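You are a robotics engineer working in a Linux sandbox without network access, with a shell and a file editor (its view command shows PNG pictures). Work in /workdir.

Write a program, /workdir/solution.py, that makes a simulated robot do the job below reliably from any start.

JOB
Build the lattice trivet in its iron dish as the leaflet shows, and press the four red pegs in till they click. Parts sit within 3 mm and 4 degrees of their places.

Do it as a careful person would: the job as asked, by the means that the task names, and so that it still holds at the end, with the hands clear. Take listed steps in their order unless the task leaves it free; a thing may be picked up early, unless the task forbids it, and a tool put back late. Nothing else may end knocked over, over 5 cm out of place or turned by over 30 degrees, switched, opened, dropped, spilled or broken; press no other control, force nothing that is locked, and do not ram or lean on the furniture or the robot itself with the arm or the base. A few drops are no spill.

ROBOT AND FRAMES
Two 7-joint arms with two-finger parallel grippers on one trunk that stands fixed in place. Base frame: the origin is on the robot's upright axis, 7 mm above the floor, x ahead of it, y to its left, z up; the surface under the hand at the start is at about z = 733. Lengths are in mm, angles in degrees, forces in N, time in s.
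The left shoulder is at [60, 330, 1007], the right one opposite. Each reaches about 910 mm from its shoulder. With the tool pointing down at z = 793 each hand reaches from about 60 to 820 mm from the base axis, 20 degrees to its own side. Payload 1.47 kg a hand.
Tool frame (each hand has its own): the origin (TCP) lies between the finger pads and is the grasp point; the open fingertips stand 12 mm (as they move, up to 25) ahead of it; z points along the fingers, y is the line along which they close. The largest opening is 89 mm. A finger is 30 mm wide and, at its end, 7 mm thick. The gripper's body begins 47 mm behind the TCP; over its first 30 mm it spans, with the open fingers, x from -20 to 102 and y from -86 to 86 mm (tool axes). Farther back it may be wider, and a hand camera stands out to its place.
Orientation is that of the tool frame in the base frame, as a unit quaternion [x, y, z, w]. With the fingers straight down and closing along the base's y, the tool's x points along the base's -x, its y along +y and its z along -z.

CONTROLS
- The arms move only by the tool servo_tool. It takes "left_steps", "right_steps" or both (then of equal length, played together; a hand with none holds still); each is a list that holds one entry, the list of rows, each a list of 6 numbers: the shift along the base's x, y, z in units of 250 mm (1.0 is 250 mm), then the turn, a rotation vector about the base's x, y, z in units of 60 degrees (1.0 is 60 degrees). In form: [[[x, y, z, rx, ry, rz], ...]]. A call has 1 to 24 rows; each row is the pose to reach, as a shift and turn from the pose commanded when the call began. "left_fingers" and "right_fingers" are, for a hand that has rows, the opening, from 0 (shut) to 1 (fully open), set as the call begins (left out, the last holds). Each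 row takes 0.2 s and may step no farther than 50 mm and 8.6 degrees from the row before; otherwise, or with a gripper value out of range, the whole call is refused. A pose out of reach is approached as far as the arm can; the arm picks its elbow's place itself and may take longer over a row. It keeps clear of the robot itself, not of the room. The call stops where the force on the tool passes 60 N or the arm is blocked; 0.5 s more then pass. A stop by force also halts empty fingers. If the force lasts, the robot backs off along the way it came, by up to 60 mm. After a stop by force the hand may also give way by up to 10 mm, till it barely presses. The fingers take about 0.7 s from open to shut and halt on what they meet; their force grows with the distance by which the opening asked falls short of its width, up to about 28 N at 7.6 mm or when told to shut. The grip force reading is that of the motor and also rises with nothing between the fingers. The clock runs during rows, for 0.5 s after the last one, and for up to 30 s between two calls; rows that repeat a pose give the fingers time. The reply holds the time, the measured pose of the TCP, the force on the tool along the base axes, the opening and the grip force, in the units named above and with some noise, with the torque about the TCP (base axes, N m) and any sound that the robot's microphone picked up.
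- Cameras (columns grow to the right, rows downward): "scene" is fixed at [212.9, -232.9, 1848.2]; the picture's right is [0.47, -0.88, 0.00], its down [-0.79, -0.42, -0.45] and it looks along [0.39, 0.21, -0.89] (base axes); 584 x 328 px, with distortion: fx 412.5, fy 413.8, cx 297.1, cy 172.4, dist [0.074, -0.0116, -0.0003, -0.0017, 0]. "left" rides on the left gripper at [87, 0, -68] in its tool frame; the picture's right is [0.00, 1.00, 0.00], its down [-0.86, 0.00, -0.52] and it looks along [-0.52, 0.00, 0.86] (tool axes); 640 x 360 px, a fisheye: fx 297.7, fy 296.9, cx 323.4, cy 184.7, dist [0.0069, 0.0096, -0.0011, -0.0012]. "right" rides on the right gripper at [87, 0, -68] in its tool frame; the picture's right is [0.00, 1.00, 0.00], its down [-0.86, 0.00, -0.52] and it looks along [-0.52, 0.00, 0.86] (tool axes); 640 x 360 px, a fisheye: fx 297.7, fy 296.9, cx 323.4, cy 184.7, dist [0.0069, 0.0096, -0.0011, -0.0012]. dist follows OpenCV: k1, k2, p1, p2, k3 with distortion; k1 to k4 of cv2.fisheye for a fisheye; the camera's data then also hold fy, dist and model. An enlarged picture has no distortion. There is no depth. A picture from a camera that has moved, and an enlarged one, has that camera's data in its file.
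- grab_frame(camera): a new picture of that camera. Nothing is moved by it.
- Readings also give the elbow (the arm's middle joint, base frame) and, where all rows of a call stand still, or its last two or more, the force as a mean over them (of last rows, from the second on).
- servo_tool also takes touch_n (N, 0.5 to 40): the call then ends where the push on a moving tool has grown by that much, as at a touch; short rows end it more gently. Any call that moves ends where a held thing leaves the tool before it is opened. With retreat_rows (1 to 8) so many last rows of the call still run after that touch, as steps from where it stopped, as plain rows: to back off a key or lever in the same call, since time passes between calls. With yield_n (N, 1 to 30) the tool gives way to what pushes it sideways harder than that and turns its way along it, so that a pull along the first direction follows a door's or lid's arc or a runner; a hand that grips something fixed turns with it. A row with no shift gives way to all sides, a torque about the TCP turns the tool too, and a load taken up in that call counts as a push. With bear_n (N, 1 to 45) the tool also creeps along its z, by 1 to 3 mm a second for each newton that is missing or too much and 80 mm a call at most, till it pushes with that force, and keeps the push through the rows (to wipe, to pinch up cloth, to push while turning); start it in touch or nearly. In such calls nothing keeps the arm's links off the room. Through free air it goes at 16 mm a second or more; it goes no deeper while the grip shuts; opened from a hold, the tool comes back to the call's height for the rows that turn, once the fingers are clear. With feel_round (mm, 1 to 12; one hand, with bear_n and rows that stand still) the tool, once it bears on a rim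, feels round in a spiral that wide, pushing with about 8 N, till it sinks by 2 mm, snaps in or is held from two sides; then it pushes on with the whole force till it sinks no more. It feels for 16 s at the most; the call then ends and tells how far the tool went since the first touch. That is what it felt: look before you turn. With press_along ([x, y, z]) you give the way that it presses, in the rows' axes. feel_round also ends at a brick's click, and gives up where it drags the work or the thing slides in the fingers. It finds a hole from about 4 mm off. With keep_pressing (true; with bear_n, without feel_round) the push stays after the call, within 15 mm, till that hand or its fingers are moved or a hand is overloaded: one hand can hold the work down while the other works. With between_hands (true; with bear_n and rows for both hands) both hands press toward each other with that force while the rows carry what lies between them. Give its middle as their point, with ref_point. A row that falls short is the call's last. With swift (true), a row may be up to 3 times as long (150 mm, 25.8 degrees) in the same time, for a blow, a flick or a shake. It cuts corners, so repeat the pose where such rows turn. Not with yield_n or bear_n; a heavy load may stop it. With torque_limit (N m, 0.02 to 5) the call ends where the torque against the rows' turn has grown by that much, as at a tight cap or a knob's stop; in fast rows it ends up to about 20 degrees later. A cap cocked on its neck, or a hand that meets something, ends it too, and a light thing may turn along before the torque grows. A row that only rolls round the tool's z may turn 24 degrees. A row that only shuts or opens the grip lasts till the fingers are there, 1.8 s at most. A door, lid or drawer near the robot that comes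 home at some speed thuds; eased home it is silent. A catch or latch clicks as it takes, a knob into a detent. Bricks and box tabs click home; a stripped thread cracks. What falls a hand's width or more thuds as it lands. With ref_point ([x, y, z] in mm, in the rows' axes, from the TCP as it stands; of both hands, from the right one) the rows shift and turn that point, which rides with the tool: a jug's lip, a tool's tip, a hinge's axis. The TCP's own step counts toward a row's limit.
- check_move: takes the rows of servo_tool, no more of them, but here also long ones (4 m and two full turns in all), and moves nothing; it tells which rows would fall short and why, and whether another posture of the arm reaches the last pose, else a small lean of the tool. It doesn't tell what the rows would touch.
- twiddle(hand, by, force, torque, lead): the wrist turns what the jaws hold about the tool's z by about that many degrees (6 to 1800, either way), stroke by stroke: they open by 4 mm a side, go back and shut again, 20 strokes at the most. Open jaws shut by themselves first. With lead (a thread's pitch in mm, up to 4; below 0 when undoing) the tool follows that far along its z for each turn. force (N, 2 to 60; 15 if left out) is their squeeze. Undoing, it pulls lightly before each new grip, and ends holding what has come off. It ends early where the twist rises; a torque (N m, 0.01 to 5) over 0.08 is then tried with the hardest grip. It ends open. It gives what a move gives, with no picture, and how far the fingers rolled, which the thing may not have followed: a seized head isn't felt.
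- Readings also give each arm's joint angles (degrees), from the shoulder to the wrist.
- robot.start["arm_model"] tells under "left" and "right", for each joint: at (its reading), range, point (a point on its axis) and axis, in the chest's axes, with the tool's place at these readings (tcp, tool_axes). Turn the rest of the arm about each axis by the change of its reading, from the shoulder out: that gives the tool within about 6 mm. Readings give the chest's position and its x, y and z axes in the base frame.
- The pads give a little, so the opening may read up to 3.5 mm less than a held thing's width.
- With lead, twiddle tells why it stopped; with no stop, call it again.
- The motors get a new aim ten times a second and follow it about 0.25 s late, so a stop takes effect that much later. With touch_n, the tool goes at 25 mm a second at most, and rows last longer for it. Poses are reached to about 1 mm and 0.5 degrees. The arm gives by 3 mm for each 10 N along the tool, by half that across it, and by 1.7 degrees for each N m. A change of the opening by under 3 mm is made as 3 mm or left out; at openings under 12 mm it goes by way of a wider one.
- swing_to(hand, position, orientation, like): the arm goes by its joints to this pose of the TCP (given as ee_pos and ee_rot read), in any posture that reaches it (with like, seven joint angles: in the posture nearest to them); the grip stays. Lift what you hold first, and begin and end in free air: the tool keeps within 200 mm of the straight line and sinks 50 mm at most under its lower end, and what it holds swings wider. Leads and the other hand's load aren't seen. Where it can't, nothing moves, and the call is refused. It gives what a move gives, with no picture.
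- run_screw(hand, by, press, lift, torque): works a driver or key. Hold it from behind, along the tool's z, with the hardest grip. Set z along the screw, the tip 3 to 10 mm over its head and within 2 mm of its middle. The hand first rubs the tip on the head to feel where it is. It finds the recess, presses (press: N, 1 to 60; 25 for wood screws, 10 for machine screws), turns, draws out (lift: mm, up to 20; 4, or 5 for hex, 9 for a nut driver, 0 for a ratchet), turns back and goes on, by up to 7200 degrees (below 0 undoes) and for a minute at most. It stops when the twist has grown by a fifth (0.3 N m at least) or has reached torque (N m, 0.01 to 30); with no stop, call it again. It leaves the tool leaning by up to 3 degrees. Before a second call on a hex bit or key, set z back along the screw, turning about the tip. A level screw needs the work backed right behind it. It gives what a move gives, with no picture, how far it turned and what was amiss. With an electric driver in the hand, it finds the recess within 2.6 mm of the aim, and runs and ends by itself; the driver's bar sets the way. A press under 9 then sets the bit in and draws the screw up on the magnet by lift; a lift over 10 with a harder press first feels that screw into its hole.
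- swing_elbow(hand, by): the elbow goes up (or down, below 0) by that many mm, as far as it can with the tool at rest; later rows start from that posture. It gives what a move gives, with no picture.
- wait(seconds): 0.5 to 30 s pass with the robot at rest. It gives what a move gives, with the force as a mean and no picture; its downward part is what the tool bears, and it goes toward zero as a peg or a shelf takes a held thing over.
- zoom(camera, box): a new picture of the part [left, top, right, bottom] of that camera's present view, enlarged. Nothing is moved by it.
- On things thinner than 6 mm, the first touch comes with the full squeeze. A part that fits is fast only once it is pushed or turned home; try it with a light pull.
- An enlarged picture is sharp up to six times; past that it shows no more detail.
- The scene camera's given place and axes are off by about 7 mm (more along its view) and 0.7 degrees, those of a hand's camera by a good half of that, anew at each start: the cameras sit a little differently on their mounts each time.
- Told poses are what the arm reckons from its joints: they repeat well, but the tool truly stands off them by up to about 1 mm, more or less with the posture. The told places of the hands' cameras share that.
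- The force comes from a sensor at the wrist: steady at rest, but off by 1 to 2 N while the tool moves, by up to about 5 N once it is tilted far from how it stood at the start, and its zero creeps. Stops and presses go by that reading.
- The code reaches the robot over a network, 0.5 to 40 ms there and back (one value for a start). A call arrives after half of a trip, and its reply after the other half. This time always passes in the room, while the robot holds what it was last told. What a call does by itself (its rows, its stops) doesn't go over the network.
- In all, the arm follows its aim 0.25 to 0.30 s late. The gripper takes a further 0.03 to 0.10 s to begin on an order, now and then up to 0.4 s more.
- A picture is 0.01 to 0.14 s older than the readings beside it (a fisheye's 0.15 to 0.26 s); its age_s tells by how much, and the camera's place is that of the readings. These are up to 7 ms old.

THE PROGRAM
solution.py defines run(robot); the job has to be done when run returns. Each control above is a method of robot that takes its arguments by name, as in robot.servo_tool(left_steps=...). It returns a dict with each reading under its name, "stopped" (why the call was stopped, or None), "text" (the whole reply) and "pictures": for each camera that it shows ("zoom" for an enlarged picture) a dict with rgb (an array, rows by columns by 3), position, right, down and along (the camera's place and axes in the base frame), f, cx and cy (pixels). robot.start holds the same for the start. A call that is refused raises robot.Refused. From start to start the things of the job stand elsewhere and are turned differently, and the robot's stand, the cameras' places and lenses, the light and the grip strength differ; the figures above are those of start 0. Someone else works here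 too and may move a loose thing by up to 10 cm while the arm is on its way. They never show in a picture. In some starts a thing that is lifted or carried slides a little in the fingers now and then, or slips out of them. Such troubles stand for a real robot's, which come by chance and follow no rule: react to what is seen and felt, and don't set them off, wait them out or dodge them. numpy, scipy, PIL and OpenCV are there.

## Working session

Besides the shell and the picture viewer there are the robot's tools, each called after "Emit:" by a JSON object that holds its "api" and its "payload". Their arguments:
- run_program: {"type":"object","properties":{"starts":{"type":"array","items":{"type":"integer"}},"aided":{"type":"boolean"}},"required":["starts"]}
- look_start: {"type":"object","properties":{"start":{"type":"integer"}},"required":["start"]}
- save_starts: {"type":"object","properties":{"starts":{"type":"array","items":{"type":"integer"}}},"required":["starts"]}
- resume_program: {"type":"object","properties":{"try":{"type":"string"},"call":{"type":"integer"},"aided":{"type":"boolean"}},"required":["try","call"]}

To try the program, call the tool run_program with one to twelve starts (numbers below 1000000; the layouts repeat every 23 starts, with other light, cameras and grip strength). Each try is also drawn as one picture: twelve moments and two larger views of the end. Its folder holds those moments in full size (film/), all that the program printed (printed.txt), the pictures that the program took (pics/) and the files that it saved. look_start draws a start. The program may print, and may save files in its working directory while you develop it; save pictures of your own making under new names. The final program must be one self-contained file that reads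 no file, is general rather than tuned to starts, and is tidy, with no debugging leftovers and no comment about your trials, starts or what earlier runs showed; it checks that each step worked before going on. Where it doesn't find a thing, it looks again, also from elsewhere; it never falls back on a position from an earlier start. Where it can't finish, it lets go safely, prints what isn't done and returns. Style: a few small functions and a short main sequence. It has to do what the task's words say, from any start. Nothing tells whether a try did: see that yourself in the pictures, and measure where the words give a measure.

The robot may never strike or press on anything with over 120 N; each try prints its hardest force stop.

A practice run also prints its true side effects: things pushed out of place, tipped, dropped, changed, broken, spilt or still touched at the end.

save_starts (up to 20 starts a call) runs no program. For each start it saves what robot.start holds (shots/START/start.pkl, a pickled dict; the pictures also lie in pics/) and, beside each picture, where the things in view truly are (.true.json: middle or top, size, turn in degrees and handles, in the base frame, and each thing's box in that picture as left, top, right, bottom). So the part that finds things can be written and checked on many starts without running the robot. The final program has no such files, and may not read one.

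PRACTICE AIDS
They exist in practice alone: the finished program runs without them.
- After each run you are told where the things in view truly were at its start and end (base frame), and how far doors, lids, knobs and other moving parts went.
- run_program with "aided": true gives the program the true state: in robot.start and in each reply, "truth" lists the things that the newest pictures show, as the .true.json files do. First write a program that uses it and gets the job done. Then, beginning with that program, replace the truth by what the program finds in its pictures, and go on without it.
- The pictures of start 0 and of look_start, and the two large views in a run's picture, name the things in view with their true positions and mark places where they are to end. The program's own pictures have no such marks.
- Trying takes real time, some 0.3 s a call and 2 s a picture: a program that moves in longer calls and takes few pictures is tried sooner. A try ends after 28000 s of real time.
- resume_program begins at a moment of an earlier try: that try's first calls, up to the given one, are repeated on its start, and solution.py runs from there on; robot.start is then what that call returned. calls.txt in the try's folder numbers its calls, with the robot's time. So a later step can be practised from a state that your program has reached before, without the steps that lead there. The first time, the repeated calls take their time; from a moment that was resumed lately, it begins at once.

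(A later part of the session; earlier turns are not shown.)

Emit:
{"api": "run_program", "payload": {"starts": [115,119,138,93,94,95,97,98,99,100,101,102], "aided": true}}

```text
start 115: the program ran to its end; ended at 1151 s after 639 calls; force stops 0; side effects: none; picture: runs/047_start115/film.png
truly, at the start (base frame, mm): short maple slat middle [532.0, 251.0, 743.0], turned -74.0 degrees; long maple slat middle [633.0, 277.0, 743.0], turned -85.0 degrees; short maple slat middle [431.0, 119.0, 743.0], turned -106.0 degrees; short walnut slat middle [641.0, -288.0, 743.0], turned -68.0 degrees; long walnut slat middle [450.0, -263.0, 743.0], turned -50.0 degrees; long walnut slat middle [714.0, -324.0, 743.0], turned -82.0 degrees; short walnut slat middle [890.0, -340.0, 743.0], turned 117.0 degrees; red peg middle [574.0, 303.0, 747.0], turned -122.0 degrees; red peg middle [759.0, 404.0, 747.0], turned 171.0 degrees; red peg middle [781.0, 337.0, 747.0], turned -30.0 degrees; red peg middle [403.0, -16.0, 747.0], turned 129.0 degrees; peg block middle [700.0, 269.0, 751.0], turned -85.0 degrees; setting wheel middle [507.0, 483.0, 738.0], turned -85.0 degrees; mill crank middle [571.0, 506.0, 749.0], turned -85.0 degrees; thumb nut middle [499.0, 539.0, 739.0], turned -85.0 degrees; bean hopper middle [684.0, 499.0, 764.0], turned -85.0 degrees
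truly, at the end (base frame, mm): short maple slat middle [716.0, -18.0, 750.0], turned -84.0 degrees; long maple slat middle [665.0, -24.0, 750.0], turned -84.0 degrees; short maple slat middle [613.0, -29.0, 750.0], turned -84.0 degrees; short walnut slat middle [672.0, -95.0, 750.0], turned 6.0 degrees; long walnut slat middle [667.0, -47.0, 750.0], turned 6.0 degrees; long walnut slat middle [662.0, 0.0, 750.0], turned -174.0 degrees; short walnut slat middle [658.0, 48.0, 750.0], turned -174.0 degrees; red peg middle [605.0, 43.0, 757.0], turned -111.0 degrees; red peg middle [724.0, -89.0, 757.0], turned -59.0 degrees; red peg middle [709.0, 54.0, 757.0], turned -54.0 degrees; red peg middle [620.0, -100.0, 757.0], turned -61.0 degrees; thumb nut middle [499.0, 539.0, 739.0], turned -85.0 degrees; setting wheel middle [507.0, 483.0, 738.0], turned -85.0 degrees; thumb nut middle [494.0, 595.0, 739.0], turned -85.0 degrees; burr spindle middle [561.0, 616.0, 798.0], turned -85.0 degrees; mill crank middle [571.0, 506.0, 749.0], turned -85.0 degrees
Done: the lattice is built and all four pegs have clicked.

start 119: the program ran to its end; ended at 998 s after 561 calls; force stops 0; side effects: none; picture: runs/047_start119/film.png
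truly, at the start (base frame, mm): short maple slat middle [564.0, 199.0, 758.0], turned -81.0 degrees; long maple slat middle [656.0, 176.0, 758.0], turned -95.0 degrees; short maple slat middle [609.0, 173.0, 758.0], turned -87.0 degrees; short walnut slat middle [626.0, -383.0, 758.0], turned -94.0 degrees; long walnut slat middle [411.0, -340.0, 758.0], turned 33.0 degrees; long walnut slat middle [738.0, -431.0, 758.0], turned -87.0 degrees; short walnut slat middle [861.0, -361.0, 758.0], turned 137.0 degrees; red peg middle [781.0, 257.0, 762.0], turned 56.0 degrees; red peg middle [494.0, 122.0, 762.0], turned 136.0 degrees; red peg middle [816.0, 160.0, 762.0], turned 80.0 degrees; red peg middle [331.0, 134.0, 762.0], turned -178.0 degrees; setting wheel middle [549.0, 400.0, 753.0], turned -87.0 degrees; trivet dish middle [684.0, -114.0, 756.0], turned -87.0 degrees; mill crank middle [614.0, 420.0, 764.0], turned -87.0 degrees; thumb nut middle [544.0, 457.0, 754.0], turned -87.0 degrees; peg block middle [732.0, 178.0, 759.0], turned -87.0 degrees
truly, at the end (base frame, mm): short maple slat middle [737.0, -112.0, 765.0], turned -88.0 degrees; long maple slat middle [685.0, -115.0, 765.0], turned 92.0 degrees; short maple slat middle [633.0, -117.0, 765.0], turned -88.0 degrees; short walnut slat middle [688.0, -186.0, 765.0], turned 2.0 degrees; long walnut slat middle [685.0, -139.0, 765.0], turned 2.0 degrees; long walnut slat middle [684.0, -91.0, 765.0], turned -178.0 degrees; short walnut slat middle [682.0, -42.0, 765.0], turned -178.0 degrees; red peg middle [740.0, -184.0, 772.0], turned -144.0 degrees; red peg middle [636.0, -188.0, 772.0], turned 121.0 degrees; red peg middle [733.0, -40.0, 772.0], turned 147.0 degrees; red peg middle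 [629.0, -45.0, 772.0], turned 120.0 degrees; thumb nut middle [542.0, 513.0, 754.0], turned -87.0 degrees; thumb nut middle [544.0, 457.0, 754.0], turned -87.0 degrees; thumb nut middle [539.0, 569.0, 754.0], turned -87.0 degrees; setting wheel middle [549.0, 400.0, 753.0], turned -87.0 degrees; burr spindle middle [609.0, 531.0, 813.0], turned -87.0 degrees
Done: the lattice is built and all four pegs have clicked.

start 138: the program ran to its end; ended at 1298 s after 711 calls; force stops 0; side effects: none; picture: runs/047_start138/film.png
truly, at the start (base frame, mm): short maple slat middle [532.0, 251.0, 743.0], turned -74.0 degrees; long maple slat middle [633.0, 277.0, 743.0], turned -85.0 degrees; short maple slat middle [431.0, 119.0, 743.0], turned -106.0 degrees; short walnut slat middle [641.0, -288.0, 743.0], turned -68.0 degrees; long walnut slat middle [450.0, -263.0, 743.0], turned -50.0 degrees; long walnut slat middle [714.0, -324.0, 743.0], turned -82.0 degrees; short walnut slat middle [890.0, -340.0, 743.0], turned 117.0 degrees; red peg middle [574.0, 302.0, 747.0], turned -122.0 degrees; red peg middle [759.0, 404.0, 747.0], turned 171.0 degrees; red peg middle [781.0, 337.0, 747.0], turned -30.0 degrees; red peg middle [403.0, -16.0, 747.0], turned 129.0 degrees; peg block middle [700.0, 269.0, 751.0], turned -85.0 degrees; trivet dish middle [667.0, -25.0, 741.0], turned -85.0 degrees; setting wheel middle [507.0, 483.0, 738.0], turned -85.0 degrees; mill crank middle [571.0, 506.0, 749.0], turned -85.0 degrees; bean hopper middle [684.0, 499.0, 764.0], turned -85.0 degrees
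truly, at the end (base frame, mm): short maple slat middle [720.0, -20.0, 750.0], turned -85.0 degrees; long maple slat middle [668.0, -25.0, 750.0], turned -85.0 degrees; short maple slat middle [616.0, -30.0, 750.0], turned -85.0 degrees; short walnut slat middle [674.0, -96.0, 750.0], turned 6.0 degrees; long walnut slat middle [670.0, -49.0, 750.0], turned 5.0 degrees; long walnut slat middle [665.0, -1.0, 750.0], turned -174.0 degrees; short walnut slat middle [661.0, 47.0, 750.0], turned -175.0 degrees; red peg middle [609.0, 42.0, 757.0], turned 68.0 degrees; red peg middle [726.0, -92.0, 757.0], turned 121.0 degrees; red peg middle [712.0, 52.0, 757.0], turned -55.0 degrees; red peg middle [622.0, -101.0, 757.0], turned -31.0 degrees; thumb nut middle [499.0, 539.0, 739.0], turned -85.0 degrees; setting wheel middle [507.0, 483.0, 738.0], turned -85.0 degrees; thumb nut middle [494.0, 595.0, 739.0], turned -85.0 degrees; burr spindle middle [561.0, 616.0, 798.0], turned -85.0 degrees; mill crank middle [571.0, 506.0, 749.0], turned -85.0 degrees
Done: the lattice is built and all four pegs have clicked.

start 93: the program did not end by itself; ended at 91 s after 67 calls; force stops 0; side effects: none; picture: runs/047_start93/film.png
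truly, at the start (base frame, mm): short maple slat middle [595.0, 42.0, 757.0], turned 85.0 degrees; long maple slat middle [693.0, 10.0, 757.0], turned -100.0 degrees; short maple slat middle [492.0, -19.0, 757.0], turned -103.0 degrees; short walnut slat middle [532.0, -583.0, 757.0], turned -78.0 degrees; long walnut slat middle [386.0, -443.0, 757.0], turned -38.0 degrees; long walnut slat middle [750.0, -592.0, 757.0], turned 23.0 degrees; short walnut slat middle [627.0, -591.0, 757.0], turned -101.0 degrees; red peg middle [873.0, -10.0, 762.0], turned 164.0 degrees; red peg middle [638.0, 87.0, 762.0], turned 140.0 degrees; red peg middle [866.0, 16.0, 762.0], turned -144.0 degrees; red peg middle [468.0, -194.0, 762.0], turned 149.0 degrees; trivet dish middle [670.0, -285.0, 756.0], turned -101.0 degrees; thumb nut middle [692.0, 414.0, 754.0], turned -101.0 degrees; thumb nut middle [703.0, 468.0, 754.0], turned -101.0 degrees; thumb nut middle [681.0, 359.0, 754.0], turned -101.0 degrees; thumb nut middle [670.0, 304.0, 754.0], turned -101.0 degrees
truly, at the end (base frame, mm): short maple slat middle [595.0, 42.0, 757.0], turned 85.0 degrees; long maple slat middle [693.0, 10.0, 757.0], turned -100.0 degrees; short maple slat middle [492.0, -19.0, 757.0], turned -103.0 degrees; short walnut slat middle [532.0, -583.0, 757.0], turned -78.0 degrees; long walnut slat middle [386.0, -443.0, 757.0], turned -38.0 degrees; long walnut slat middle [750.0, -592.0, 757.0], turned 23.0 degrees; short walnut slat middle [627.0, -591.0, 757.0], turned -101.0 degrees; red peg middle [873.0, -10.0, 762.0], turned 164.0 degrees; red peg middle [638.0, 87.0, 762.0], turned 140.0 degrees; red peg middle [866.0, 16.0, 762.0], turned -144.0 degrees; red peg middle [468.0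, -194.0, 762.0], turned 149.0 degrees; burr spindle middle [751.0, 360.0, 813.0], turned -101.0 degrees; thumb nut middle [692.0, 414.0, 754.0], turned -101.0 degrees; thumb nut middle [681.0, 359.0, 754.0], turned -101.0 degrees; ring burr middle [767.0, 440.0, 761.0], turned -101.0 degrees; spindle stand middle [751.0, 360.0, 753.0], turned -101.0 degrees

start 94: the program did not end by itself; ended at 90 s after 70 calls; force stops 0; side effects: none; picture: runs/047_start94/film.png
truly, at the start (base frame, mm): short maple slat middle [434.0, -243.0, 753.0], turned -80.0 degrees; long maple slat middle [433.0, 134.0, 753.0], turned 84.0 degrees; short maple slat middle [655.0, 104.0, 753.0], turned -101.0 degrees; short walnut slat middle [505.0, -487.0, 753.0], turned -118.0 degrees; long walnut slat middle [422.0, -374.0, 753.0], turned 176.0 degrees; long walnut slat middle [714.0, -521.0, 753.0], turned -75.0 degrees; short walnut slat middle [601.0, -466.0, 753.0], turned -99.0 degrees; red peg middle [600.0, 203.0, 758.0], turned 91.0 degrees; red peg middle [802.0, 201.0, 758.0], turned 86.0 degrees; red peg middle [792.0, 22.0, 758.0], turned 94.0 degrees; red peg middle [611.0, -4.0, 758.0], turned 74.0 degrees; trivet dish middle [651.0, -217.0, 752.0], turned -96.0 degrees; peg block middle [743.0, 64.0, 754.0], turned -96.0 degrees; setting wheel middle [597.0, 312.0, 748.0], turned -96.0 degrees; mill crank middle [664.0, 322.0, 760.0], turned -96.0 degrees; thumb nut middle [601.0, 369.0, 750.0], turned -96.0 degrees
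truly, at the end (base frame, mm): short maple slat middle [434.0, -243.0, 753.0], turned -80.0 degrees; long maple slat middle [433.0, 134.0, 753.0], turned 84.0 degrees; short maple slat middle [655.0, 104.0, 753.0], turned -101.0 degrees; short walnut slat middle [505.0, -487.0, 753.0], turned -118.0 degrees; long walnut slat middle [422.0, -374.0, 753.0], turned 176.0 degrees; long walnut slat middle [714.0, -521.0, 753.0], turned -75.0 degrees; short walnut slat middle [601.0, -466.0, 753.0], turned -99.0 degrees; red peg middle [600.0, 203.0, 758.0], turned 91.0 degrees; red peg middle [802.0, 201.0, 758.0], turned 86.0 degrees; red peg middle [792.0, 22.0, 758.0], turned 94.0 degrees; red peg middle [611.0, -4.0, 758.0], turned 74.0 degrees; burr spindle middle [677.0, 432.0, 809.0], turned -96.0 degrees; bean hopper middle [774.0, 292.0, 774.0], turned -96.0 degrees; spindle stand middle [677.0, 432.0, 749.0], turned -96.0 degrees; mill crank middle [664.0, 322.0, 760.0], turned -96.0 degrees; thumb nut middle [607.0, 425.0, 750.0], turned -96.0 degrees

start 95: the program ran to its end; ended at 962 s after 546 calls; force stops 0; side effects: none; picture: runs/047_start95/film.png
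truly, at the start (base frame, mm): short maple slat middle [417.0, 64.0, 746.0], turned 18.0 degrees; long maple slat middle [620.0, 158.0, 746.0], turned -95.0 degrees; short maple slat middle [443.0, -105.0, 746.0], turned 127.0 degrees; short walnut slat middle [702.0, -420.0, 746.0], turned 97.0 degrees; long walnut slat middle [416.0, -454.0, 746.0], turned -107.0 degrees; long walnut slat middle [591.0, -459.0, 746.0], turned -93.0 degrees; short walnut slat middle [533.0, -409.0, 746.0], turned -89.0 degrees; red peg middle [677.0, 54.0, 751.0], turned 72.0 degrees; red peg middle [492.0, 178.0, 751.0], turned -143.0 degrees; red peg middle [528.0, 90.0, 751.0], turned -169.0 degrees; red peg middle [775.0, 29.0, 751.0], turned 20.0 degrees; trivet dish middle [654.0, -158.0, 745.0], turned -94.0 degrees; peg block middle [737.0, 127.0, 747.0], turned -94.0 degrees; setting wheel middle [582.0, 370.0, 741.0], turned -94.0 degrees; mill crank middle [649.0, 381.0, 753.0], turned -94.0 degrees
truly, at the end (base frame, mm): short maple slat middle [602.0, -154.0, 753.0], turned 86.0 degrees; long maple slat middle [653.0, -157.0, 753.0], turned -94.0 degrees; short maple slat middle [705.0, -161.0, 753.0], turned -94.0 degrees; short walnut slat middle [648.0, -230.0, 753.0], turned 176.0 degrees; long walnut slat middle [652.0, -181.0, 753.0], turned 176.0 degrees; long walnut slat middle [655.0, -134.0, 753.0], turned 176.0 degrees; short walnut slat middle [659.0, -86.0, 753.0], turned -4.0 degrees; red peg middle [701.0, -233.0, 760.0], turned 173.0 degrees; red peg middle [607.0, -82.0, 760.0], turned 66.0 degrees; red peg middle [597.0, -226.0, 761.0], turned -121.0 degrees; red peg middle [711.0, -89.0, 760.0], turned -82.0 degrees; thumb nut middle [589.0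, 482.0, 743.0], turned -94.0 degrees; thumb nut middle [584.0, 427.0, 743.0], turned -94.0 degrees; thumb nut middle [593.0, 538.0, 743.0], turned -94.0 degrees; thumb nut middle [597.0, 594.0, 743.0], turned -94.0 degrees; setting wheel middle [582.0, 370.0, 741.0], turned -94.0 degrees
Done: the lattice is built and all four pegs have clicked.

start 97: the program did not end by itself; ended at 92 s after 70 calls; force stops 0; side effects: none; picture: runs/047_start97/film.png
truly, at the start (base frame, mm): short maple slat middle [359.0, 205.0, 758.0], turned 120.0 degrees; long maple slat middle [637.0, 210.0, 758.0], turned -89.0 degrees; short maple slat middle [568.0, 184.0, 758.0], turned 79.0 degrees; short walnut slat middle [690.0, -424.0, 758.0], turned -113.0 degrees; long walnut slat middle [441.0, -421.0, 758.0], turned 34.0 degrees; long walnut slat middle [645.0, -293.0, 758.0], turned 12.0 degrees; short walnut slat middle [422.0, -195.0, 758.0], turned 71.0 degrees; red peg middle [659.0, 115.0, 763.0], turned 137.0 degrees; red peg middle [455.0, 19.0, 763.0], turned -166.0 degrees; red peg middle [859.0, 173.0, 763.0], turned -152.0 degrees; red peg middle [878.0, 142.0, 763.0], turned 58.0 degrees; peg block middle [707.0, 211.0, 766.0], turned -89.0 degrees; setting wheel middle [530.0, 438.0, 753.0], turned -89.0 degrees; trivet dish middle [651.0, -80.0, 757.0], turned -89.0 degrees; mill crank middle [596.0, 457.0, 765.0], turned -89.0 degrees; thumb nut middle [527.0, 495.0, 755.0], turned -89.0 degrees
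truly, at the end (base frame, mm): short maple slat middle [359.0, 205.0, 758.0], turned 120.0 degrees; long maple slat middle [637.0, 210.0, 758.0], turned -89.0 degrees; short maple slat middle [568.0, 184.0, 758.0], turned 79.0 degrees; short walnut slat middle [690.0, -424.0, 758.0], turned -113.0 degrees; long walnut slat middle [441.0, -421.0, 758.0], turned 34.0 degrees; long walnut slat middle [645.0, -293.0, 758.0], turned 12.0 degrees; short walnut slat middle [422.0, -195.0, 758.0], turned 71.0 degrees; red peg middle [659.0, 115.0, 763.0], turned 137.0 degrees; red peg middle [455.0, 19.0, 763.0], turned -166.0 degrees; red peg middle [859.0, 173.0, 763.0], turned -152.0 degrees; red peg middle [878.0, 142.0, 763.0], turned 58.0 degrees; bean hopper middle [708.0, 441.0, 779.0], turned -89.0 degrees; mill crank middle [596.0, 457.0, 765.0], turned -89.0 degrees; peg block middle [707.0, 211.0, 766.0], turned -89.0 degrees; burr spindle middle [594.0, 568.0, 814.0], turned -89.0 degrees; setting wheel middle [530.0, 438.0, 753.0], turned -89.0 degrees

start 98: the program ran to its end; ended at 839 s after 464 calls; force stops 0; side effects: none; picture: runs/047_start98/film.png
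truly, at the start (base frame, mm): short maple slat middle [552.0, 174.0, 741.0], turned -92.0 degrees; long maple slat middle [660.0, 203.0, 741.0], turned -93.0 degrees; short maple slat middle [487.0, 263.0, 741.0], turned 67.0 degrees; short walnut slat middle [356.0, -283.0, 741.0], turned 74.0 degrees; long walnut slat middle [543.0, -406.0, 741.0], turned -92.0 degrees; long walnut slat middle [775.0, -434.0, 741.0], turned -94.0 degrees; short walnut slat middle [633.0, -389.0, 741.0], turned 69.0 degrees; red peg middle [773.0, 47.0, 746.0], turned -109.0 degrees; red peg middle [878.0, 93.0, 746.0], turned -88.0 degrees; red peg middle [699.0, 320.0, 746.0], turned 115.0 degrees; red peg middle [587.0, 215.0, 746.0], turned 140.0 degrees; trivet dish middle [659.0, -120.0, 740.0], turned -92.0 degrees; setting wheel middle [560.0, 403.0, 736.0], turned -92.0 degrees; mill crank middle [627.0, 419.0, 748.0], turned -92.0 degrees; thumb nut middle [560.0, 460.0, 738.0], turned -92.0 degrees; peg block middle [727.0, 169.0, 749.0], turned -92.0 degrees
truly, at the end (base frame, mm): short maple slat middle [606.0, -119.0, 748.0], turned -92.0 degrees; long maple slat middle [658.0, -121.0, 748.0], turned -92.0 degrees; short maple slat middle [710.0, -122.0, 748.0], turned 88.0 degrees; short walnut slat middle [660.0, -48.0, 748.0], turned 178.0 degrees; long walnut slat middle [657.0, -145.0, 748.0], turned 178.0 degrees; long walnut slat middle [659.0, -97.0, 748.0], turned 178.0 degrees; short walnut slat middle [655.0, -192.0, 748.0], turned -2.0 degrees; red peg middle [708.0, -194.0, 756.0], turned 48.0 degrees; red peg middle [713.0, -50.0, 756.0], turned 11.0 degrees; red peg middle [609.0, -46.0, 756.0], turned -147.0 degrees; red peg middle [604.0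, -190.0, 756.0], turned -53.0 degrees; thumb nut middle [562.0, 516.0, 738.0], turned -92.0 degrees; thumb nut middle [560.0, 460.0, 738.0], turned -92.0 degrees; thumb nut middle [563.0, 572.0, 738.0], turned -92.0 degrees; setting wheel middle [560.0, 403.0, 736.0], turned -92.0 degrees; burr spindle middle [630.0, 529.0, 797.0], turned -92.0 degrees
Done: the lattice is built and all four pegs have clicked.

start 99: the program ran to its end; ended at 841 s after 466 calls; force stops 0; side effects: none; picture: runs/047_start99/film.png
truly, at the start (base frame, mm): short maple slat middle [461.0, 195.0, 747.0], turned -105.0 degrees; long maple slat middle [624.0, 177.0, 747.0], turned -92.0 degrees; short maple slat middle [545.0, 322.0, 747.0], turned 173.0 degrees; short walnut slat middle [434.0, -390.0, 747.0], turned 77.0 degrees; long walnut slat middle [531.0, -420.0, 747.0], turned -72.0 degrees; long walnut slat middle [715.0, -447.0, 747.0], turned 119.0 degrees; short walnut slat middle [399.0, -211.0, 747.0], turned 29.0 degrees; red peg middle [737.0, 178.0, 751.0], turned -163.0 degrees; red peg middle [530.0, 64.0, 751.0], turned -121.0 degrees; red peg middle [374.0, 1.0, 751.0], turned -11.0 degrees; red peg middle [518.0, 166.0, 751.0], turned -153.0 degrees; trivet dish middle [625.0, -113.0, 745.0], turned -92.0 degrees; setting wheel middle [528.0, 410.0, 742.0], turned -92.0 degrees; peg block middle [693.0, 175.0, 748.0], turned -92.0 degrees; mill crank middle [594.0, 425.0, 753.0], turned -92.0 degrees; thumb nut middle [527.0, 467.0, 743.0], turned -92.0 degrees
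truly, at the end (base frame, mm): short maple slat middle [677.0, -115.0, 754.0], turned -92.0 degrees; long maple slat middle [625.0, -114.0, 754.0], turned -92.0 degrees; short maple slat middle [573.0, -112.0, 754.0], turned 88.0 degrees; short walnut slat middle [627.0, -42.0, 754.0], turned -2.0 degrees; long walnut slat middle [624.0, -138.0, 754.0], turned 178.0 degrees; long walnut slat middle [625.0, -90.0, 754.0], turned -2.0 degrees; short walnut slat middle [623.0, -186.0, 754.0], turned -2.0 degrees; red peg middle [679.0, -43.0, 761.0], turned 162.0 degrees; red peg middle [570.0, -183.0, 761.0], turned 16.0 degrees; red peg middle [674.0, -187.0, 761.0], turned 69.0 degrees; red peg middle [575.0, -39.0, 761.0], turned -102.0 degrees; thumb nut middle [527.0, 467.0, 743.0], turned -92.0 degrees; thumb nut middle [529.0, 523.0, 743.0], turned -92.0 degrees; thumb nut middle [531.0, 579.0, 743.0], turned -92.0 degrees; setting wheel middle [528.0, 410.0, 742.0], turned -92.0 degrees; burr spindle middle [597.0, 536.0, 802.0], turned -92.0 degrees
Done: the lattice is built and all four pegs have clicked.

start 100: the program ran to its end; ended at 863 s after 481 calls; force stops 0; side effects: none; picture: runs/047_start100/film.png
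truly, at the start (base frame, mm): short maple slat middle [453.0, 255.0, 742.0], turned -49.0 degrees; long maple slat middle [637.0, 267.0, 742.0], turned -91.0 degrees; short maple slat middle [584.0, 246.0, 742.0], turned -80.0 degrees; short walnut slat middle [649.0, -374.0, 742.0], turned -85.0 degrees; long walnut slat middle [571.0, -309.0, 742.0], turned -94.0 degrees; long walnut slat middle [812.0, -321.0, 742.0], turned 33.0 degrees; short walnut slat middle [450.0, -263.0, 742.0], turned -54.0 degrees; red peg middle [740.0, 190.0, 747.0], turned -106.0 degrees; red peg middle [758.0, 388.0, 747.0], turned 82.0 degrees; red peg middle [507.0, -99.0, 747.0], turned 40.0 degrees; red peg middle [808.0, 364.0, 747.0], turned -93.0 degrees; trivet dish middle [659.0, -19.0, 741.0], turned -85.0 degrees; peg block middle [695.0, 275.0, 743.0], turned -85.0 degrees; setting wheel middle [504.0, 490.0, 737.0], turned -85.0 degrees; mill crank middle [568.0, 513.0, 748.0], turned -85.0 degrees; thumb nut middle [497.0, 547.0, 738.0], turned -85.0 degrees
truly, at the end (base frame, mm): short maple slat middle [607.0, -23.0, 749.0], turned -85.0 degrees; long maple slat middle [659.0, -18.0, 749.0], turned -85.0 degrees; short maple slat middle [711.0, -14.0, 749.0], turned -85.0 degrees; short walnut slat middle [654.0, 53.0, 749.0], turned 5.0 degrees; long walnut slat middle [661.0, -43.0, 749.0], turned -175.0 degrees; long walnut slat middle [657.0, 5.0, 749.0], turned 5.0 degrees; short walnut slat middle [665.0, -90.0, 749.0], turned 5.0 degrees; red peg middle [705.0, 57.0, 756.0], turned 140.0 degrees; red peg middle [601.0, 49.0, 756.0], turned 43.0 degrees; red peg middle [613.0, -95.0, 756.0], turned 174.0 degrees; red peg middle [717.0, -86.0, 756.0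], turned 8.0 degrees; thumb nut middle [497.0, 547.0, 738.0], turned -85.0 degrees; setting wheel middle [504.0, 490.0, 737.0], turned -85.0 degrees; thumb nut middle [493.0, 603.0, 738.0], turned -85.0 degrees; mill crank middle [568.0, 513.0, 748.0], turned -85.0 degrees; burr spindle middle [559.0, 623.0, 797.0], turned -85.0 degrees
Done: the lattice is built and all four pegs have clicked.

start 101: the program ran to its end; ended at 1107 s after 631 calls; force stops 0; side effects: none; picture: runs/047_start101/film.png
truly, at the start (base frame, mm): short maple slat middle [429.0, 221.0, 751.0], turned -43.0 degrees; long maple slat middle [612.0, 238.0, 751.0], turned -89.0 degrees; short maple slat middle [549.0, 255.0, 751.0], turned 106.0 degrees; short walnut slat middle [566.0, -317.0, 751.0], turned -86.0 degrees; long walnut slat middle [494.0, -345.0, 751.0], turned -91.0 degrees; long walnut slat middle [716.0, -354.0, 751.0], turned 151.0 degrees; short walnut slat middle [391.0, -270.0, 751.0], turned -95.0 degrees; red peg middle [786.0, 296.0, 756.0], turned 39.0 degrees; red peg middle [492.0, -9.0, 756.0], turned 18.0 degrees; red peg middle [766.0, 185.0, 756.0], turned 44.0 degrees; red peg middle [743.0, 340.0, 756.0], turned -119.0 degrees; trivet dish middle [627.0, -56.0, 750.0], turned -89.0 degrees; setting wheel middle [508.0, 463.0, 746.0], turned -89.0 degrees; peg block middle [683.0, 235.0, 752.0], turned -89.0 degrees; mill crank middle [573.0, 481.0, 758.0], turned -89.0 degrees; thumb nut middle [505.0, 520.0, 748.0], turned -89.0 degrees
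truly, at the end (base frame, mm): short maple slat middle [679.0, -54.0, 758.0], turned -89.0 degrees; long maple slat middle [627.0, -55.0, 758.0], turned -89.0 degrees; short maple slat middle [575.0, -56.0, 758.0], turned 91.0 degrees; short walnut slat middle [628.0, -127.0, 758.0], turned 1.0 degrees; long walnut slat middle [627.0, -79.0, 758.0], turned -179.0 degrees; long walnut slat middle [626.0, -31.0, 758.0], turned -179.0 degrees; short walnut slat middle [626.0, 17.0, 758.0], turned -179.0 degrees; red peg middle [574.0, 16.0, 765.0], turned -104.0 degrees; red peg middle [678.0, 17.0, 765.0], turned -97.0 degrees; red peg middle [680.0, -127.0, 765.0], turned -118.0 degrees; red peg middle [576.0, -128.0, 765.0], turned 29.0 degrees; thumb nut middle [505.0, 520.0, 748.0], turned -89.0 degrees; setting wheel middle [508.0, 463.0, 746.0], turned -89.0 degrees; thumb nut middle [504.0, 576.0, 748.0], turned -89.0 degrees; burr spindle middle [572.0, 592.0, 807.0], turned -89.0 degrees; thumb nut middle [503.0, 632.0, 748.0], turned -89.0 degrees
Done: the lattice is built and all four pegs have clicked.

start 102: the program ran to its end; ended at 830 s after 467 calls; force stops 0; side effects: none; picture: runs/047_start102/film.png
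truly, at the start (base frame, mm): short maple slat middle [462.0, -108.0, 756.0], turned 104.0 degrees; long maple slat middle [386.0, 92.0, 756.0], turned -104.0 degrees; short maple slat middle [644.0, 112.0, 756.0], turned -88.0 degrees; short walnut slat middle [408.0, -311.0, 756.0], turned -106.0 degrees; long walnut slat middle [384.0, -477.0, 756.0], turned -37.0 degrees; long walnut slat middle [713.0, -482.0, 756.0], turned 97.0 degrees; short walnut slat middle [615.0, -503.0, 756.0], turned -76.0 degrees; red peg middle [684.0, 27.0, 760.0], turned 111.0 degrees; red peg middle [773.0, 37.0, 760.0], turned -178.0 degrees; red peg middle [851.0, 86.0, 760.0], turned 25.0 degrees; red peg middle [473.0, 61.0, 760.0], turned -176.0 degrees; thumb nut middle [598.0, 514.0, 752.0], turned -95.0 degrees; thumb nut middle [593.0, 458.0, 752.0], turned -95.0 degrees; thumb nut middle [602.0, 570.0, 752.0], turned -95.0 degrees; thumb nut middle [588.0, 402.0, 752.0], turned -95.0 degrees; burr spindle middle [662.0, 467.0, 811.0], turned -95.0 degrees
truly, at the end (base frame, mm): short maple slat middle [601.0, -177.0, 763.0], turned 85.0 degrees; long maple slat middle [653.0, -182.0, 763.0], turned -95.0 degrees; short maple slat middle [705.0, -186.0, 763.0], turned -95.0 degrees; short walnut slat middle [659.0, -110.0, 763.0], turned 175.0 degrees; long walnut slat middle [655.0, -158.0, 763.0], turned -5.0 degrees; long walnut slat middle [651.0, -206.0, 763.0], turned -5.0 degrees; short walnut slat middle [647.0, -254.0, 763.0], turned -5.0 degrees; red peg middle [607.0, -106.0, 770.0], turned -11.0 degrees; red peg middle [698.0, -259.0, 770.0], turned 82.0 degrees; red peg middle [711.0, -115.0, 770.0], turned -105.0 degrees; red peg middle [595.0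, -250.0, 770.0], turned 82.0 degrees; thumb nut middle [593.0, 458.0, 752.0], turned -95.0 degrees; thumb nut middle [598.0, 514.0, 752.0], turned -95.0 degrees; thumb nut middle [588.0, 402.0, 752.0], turned -95.0 degrees; thumb nut middle [602.0, 570.0, 752.0], turned -95.0 degrees; setting wheel middle [585.0, 345.0, 751.0], turned -95.0 degrees
Done: the lattice is built and all four pegs have clicked.
```

```bash
cd /workdir; free -m; nproc; cat /sys/fs/cgroup/memory.max 2>/dev/null; cat /sys/fs/cgroup/memory.events 2>/dev/null; for s in 93 94 97; do echo == $s; ls runs/047_start$s; tail -5 runs/047_start$s/printed.txt; tail -3 runs/047_start$s/log.txt | cut -c1-300; tail -3 runs/047_start$s/calls.txt | cut -c1-300; done; dmesg 2>/dev/null | tail
```

```text
               total        used        free      shared  buff/cache   available
Mem:            3984         365        3553          13         305        3618
Swap:              0           0           0
2
== 93
calls.txt
film
film.png
log.txt
pics
printed.txt
solution.py
[59 t82]     swing l  [ 558.6  196.4 1051.6] F [ 0.4 -0.2  0.2] w 0.0 [ 15  -4   7 113 -24  59  67] 
[62 t87]     swing l  [ 560.   420.4 1051.2] F [ 0.3 -0.2  0.4] w 0.0 [-18  -6   0 115  24  58 -67] 
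[65 t90]     swing l  [ 710.9  384.8 1050.6] F [ 0.  -0.2  0.5] w 0.0 [-2 16 -3 92  1 47  0] 
65 89.7 s swing_to
66 90.8 s wait
67 90.8 s zoom
== 94
calls.txt
film
film.png
log.txt
pics
printed.txt
solution.py
[62 t81]     swing l  [ 558.8  195.7 1050.4] F [0.1 0.  0.1] w 0.0 [ 17  -4   6 114 -24  58  67] 
[65 t86]     swing l  [ 559.8  420.6 1050.7] F [ 0.  -0.1 -0.1] w 0.0 [-18  -6   0 115  24  58 -67] 
[68 t89]     swing l  [ 710.1  384.8 1050.3] F [-0.3  0.  -0.1] w 0.0 [-3 16 -3 93  1 47  0] 
68 88.9 s swing_to
69 89.9 s wait
70 89.9 s zoom
== 97
calls.txt
film
film.png
log.txt
pics
printed.txt
solution.py
[62 t83]     swing l  [ 558.5  195.8 1050.4] F [-0.1  0.4 -0.7] w 0.0 [ 24  -4  -1 113 -24  59  68] 
[65 t88]     swing l  [ 560.2  421.1 1050.4] F [-1.3 -0.3 -0.4] w 0.0 [-16  -6  -2 115  24  58 -68] 
[68 t91]     swing l  [ 711.   384.2 1050.6] F [-0.6  0.3 -1. ] w 0.0 [-5 16  0 92  0 47  0] 
68 90.8 s swing_to
69 91.8 s wait
70 91.8 s zoom
```

```bash
cd /workdir; wc -l src/*.py; cat build.sh; cat dev/sb.sh; cat dev/mk.py; cat dev/t_st.py
```

```text
   89 src/10_geometry.py
   87 src/20_arm.py
   58 src/30_camera.py
  156 src/32_shapes.py
   85 src/34_fit.py
  171 src/40_motion.py
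  109 src/50_survey.py
  192 src/52_find.py
   83 src/54_bench.py
  239 src/60_plan.py
  253 src/70_handle.py
   48 src/90_main.py
 1570 total
cd /workdir; if [ "$1" = final ]; then cat src/*.py > solution.py; else cat src/*.py dev/debug.py $@ > solution.py; fi; python -c "import solution"
cd /workdir; for d in "$@"; do echo -n "== $d: "; grep -E "FORCED|TROUBLE|^Done|^Not done|Error" $d/log.txt | cut -c1-100 | sed 's/TROUBLE //; s/ t[0-9]*\]/]/; s/FORCED DROP/DROP/; s/no hand can bring a red peg to its place/noplan/; s/the .* slipped out of the .* hand/slip/' | tr '\n' '|'; echo; done
import sys, glob, re, pickle
sys.path.insert(0, '/workdir')
import numpy as np, types
S = types.ModuleType('S'); sys.modules['S'] = S
exec(''.join(open(f).read() for f in sorted(glob.glob('/workdir/src/*.py'))), S.__dict__)
SH = {x.name: x for x in (S.LONG_MAPLE, S.SHORT_MAPLE, S.LONG_WALNUT, S.SHORT_WALNUT, S.PEG, S.DISH, S.BLOCK)}
RUNS = {0: '037_start69', 1: '037_start70', 2: '037_start71', 3: '037_start72', 4: '037_start73', 5: '037_start74', 6: '030_start52', 7: '030_start53', 8: '030_start54', 9: '030_start55', 10: '037_start56', 11: '037_start57'}
def th(t): return S.Thing(SH[t[0]], np.array(t[1]), t[2])
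def load(run, n=None):
    n = n or min(int(re.findall(r'state(\d+)', f)[0]) for f in glob.glob(f'/workdir/runs/{run}/state*'))
    R = eval(open(f'/workdir/runs/{run}/state{n}.txt').read())
    b = S.Bench(); b.z, b.z_doubt, b.wall, b.built = R['z'], 0.3, np.array(R['wall']), R['built']
    b.fixtures = S.cKDTree(np.array(R['fix'], float)); b.dish = th(R['dish']); b.loose = [th(t) for t in R['loose']]
    rb = types.SimpleNamespace(start=pickle.load(open('/workdir/shots/0/start.pkl', 'rb')))
    arms = [S.Arm(rb, n, b) for n in ('left', 'right')]
    arms[0].other, arms[1].other = arms[1], arms[0]
    for a in arms: a.joints = a.parked_posture()
    return b, arms
def survey(path):
    D = pickle.load(open(path, 'rb')); views = []
    for d in D['views']:
        v = S.View.__new__(S.View); v.__dict__.update(d); v.tone = np.log(v.rgb.astype(np.float32) + 12); views.append(v)
    return D, views
from mk import *
import multiprocessing as mp, time
def job(p):
    D, views = survey(f'/workdir/runs/{p}.pkl'); t = time.process_time()
    b = S.Bench(); b.z, b.wall, b.built = D['z'], D['wall'], D['built']
    b.take_stock(views); out = []
    for x in b.loose:
        c = [o for o in D['truth'] if o['name'].endswith(x.shape.name)]
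        q = S.apply(x.pose, [0, 0, -3.75]) if x.shape is S.PEG else x.position
        e = min(S.norm(q - o['centre']) for o in c); out.append((x.shape.name, round(x.match, 2), round(e, 1), x.position[:2].round()))
    return f'{p} {len(b.loose)}/{12-len(b.built)} {time.process_time()-t:.0f}s minmatch {min(o[1] for o in out)} maxerr {max(o[2] for o in out)} ' + ' '.join(f'{o[0]} m{o[1]} e{o[2]} {o[3]}' for o in out if o[1] < .55 or o[2] > 3)
for r in mp.Pool(2).imap(job, sys.argv[1:]): print(r, flush=True)
```

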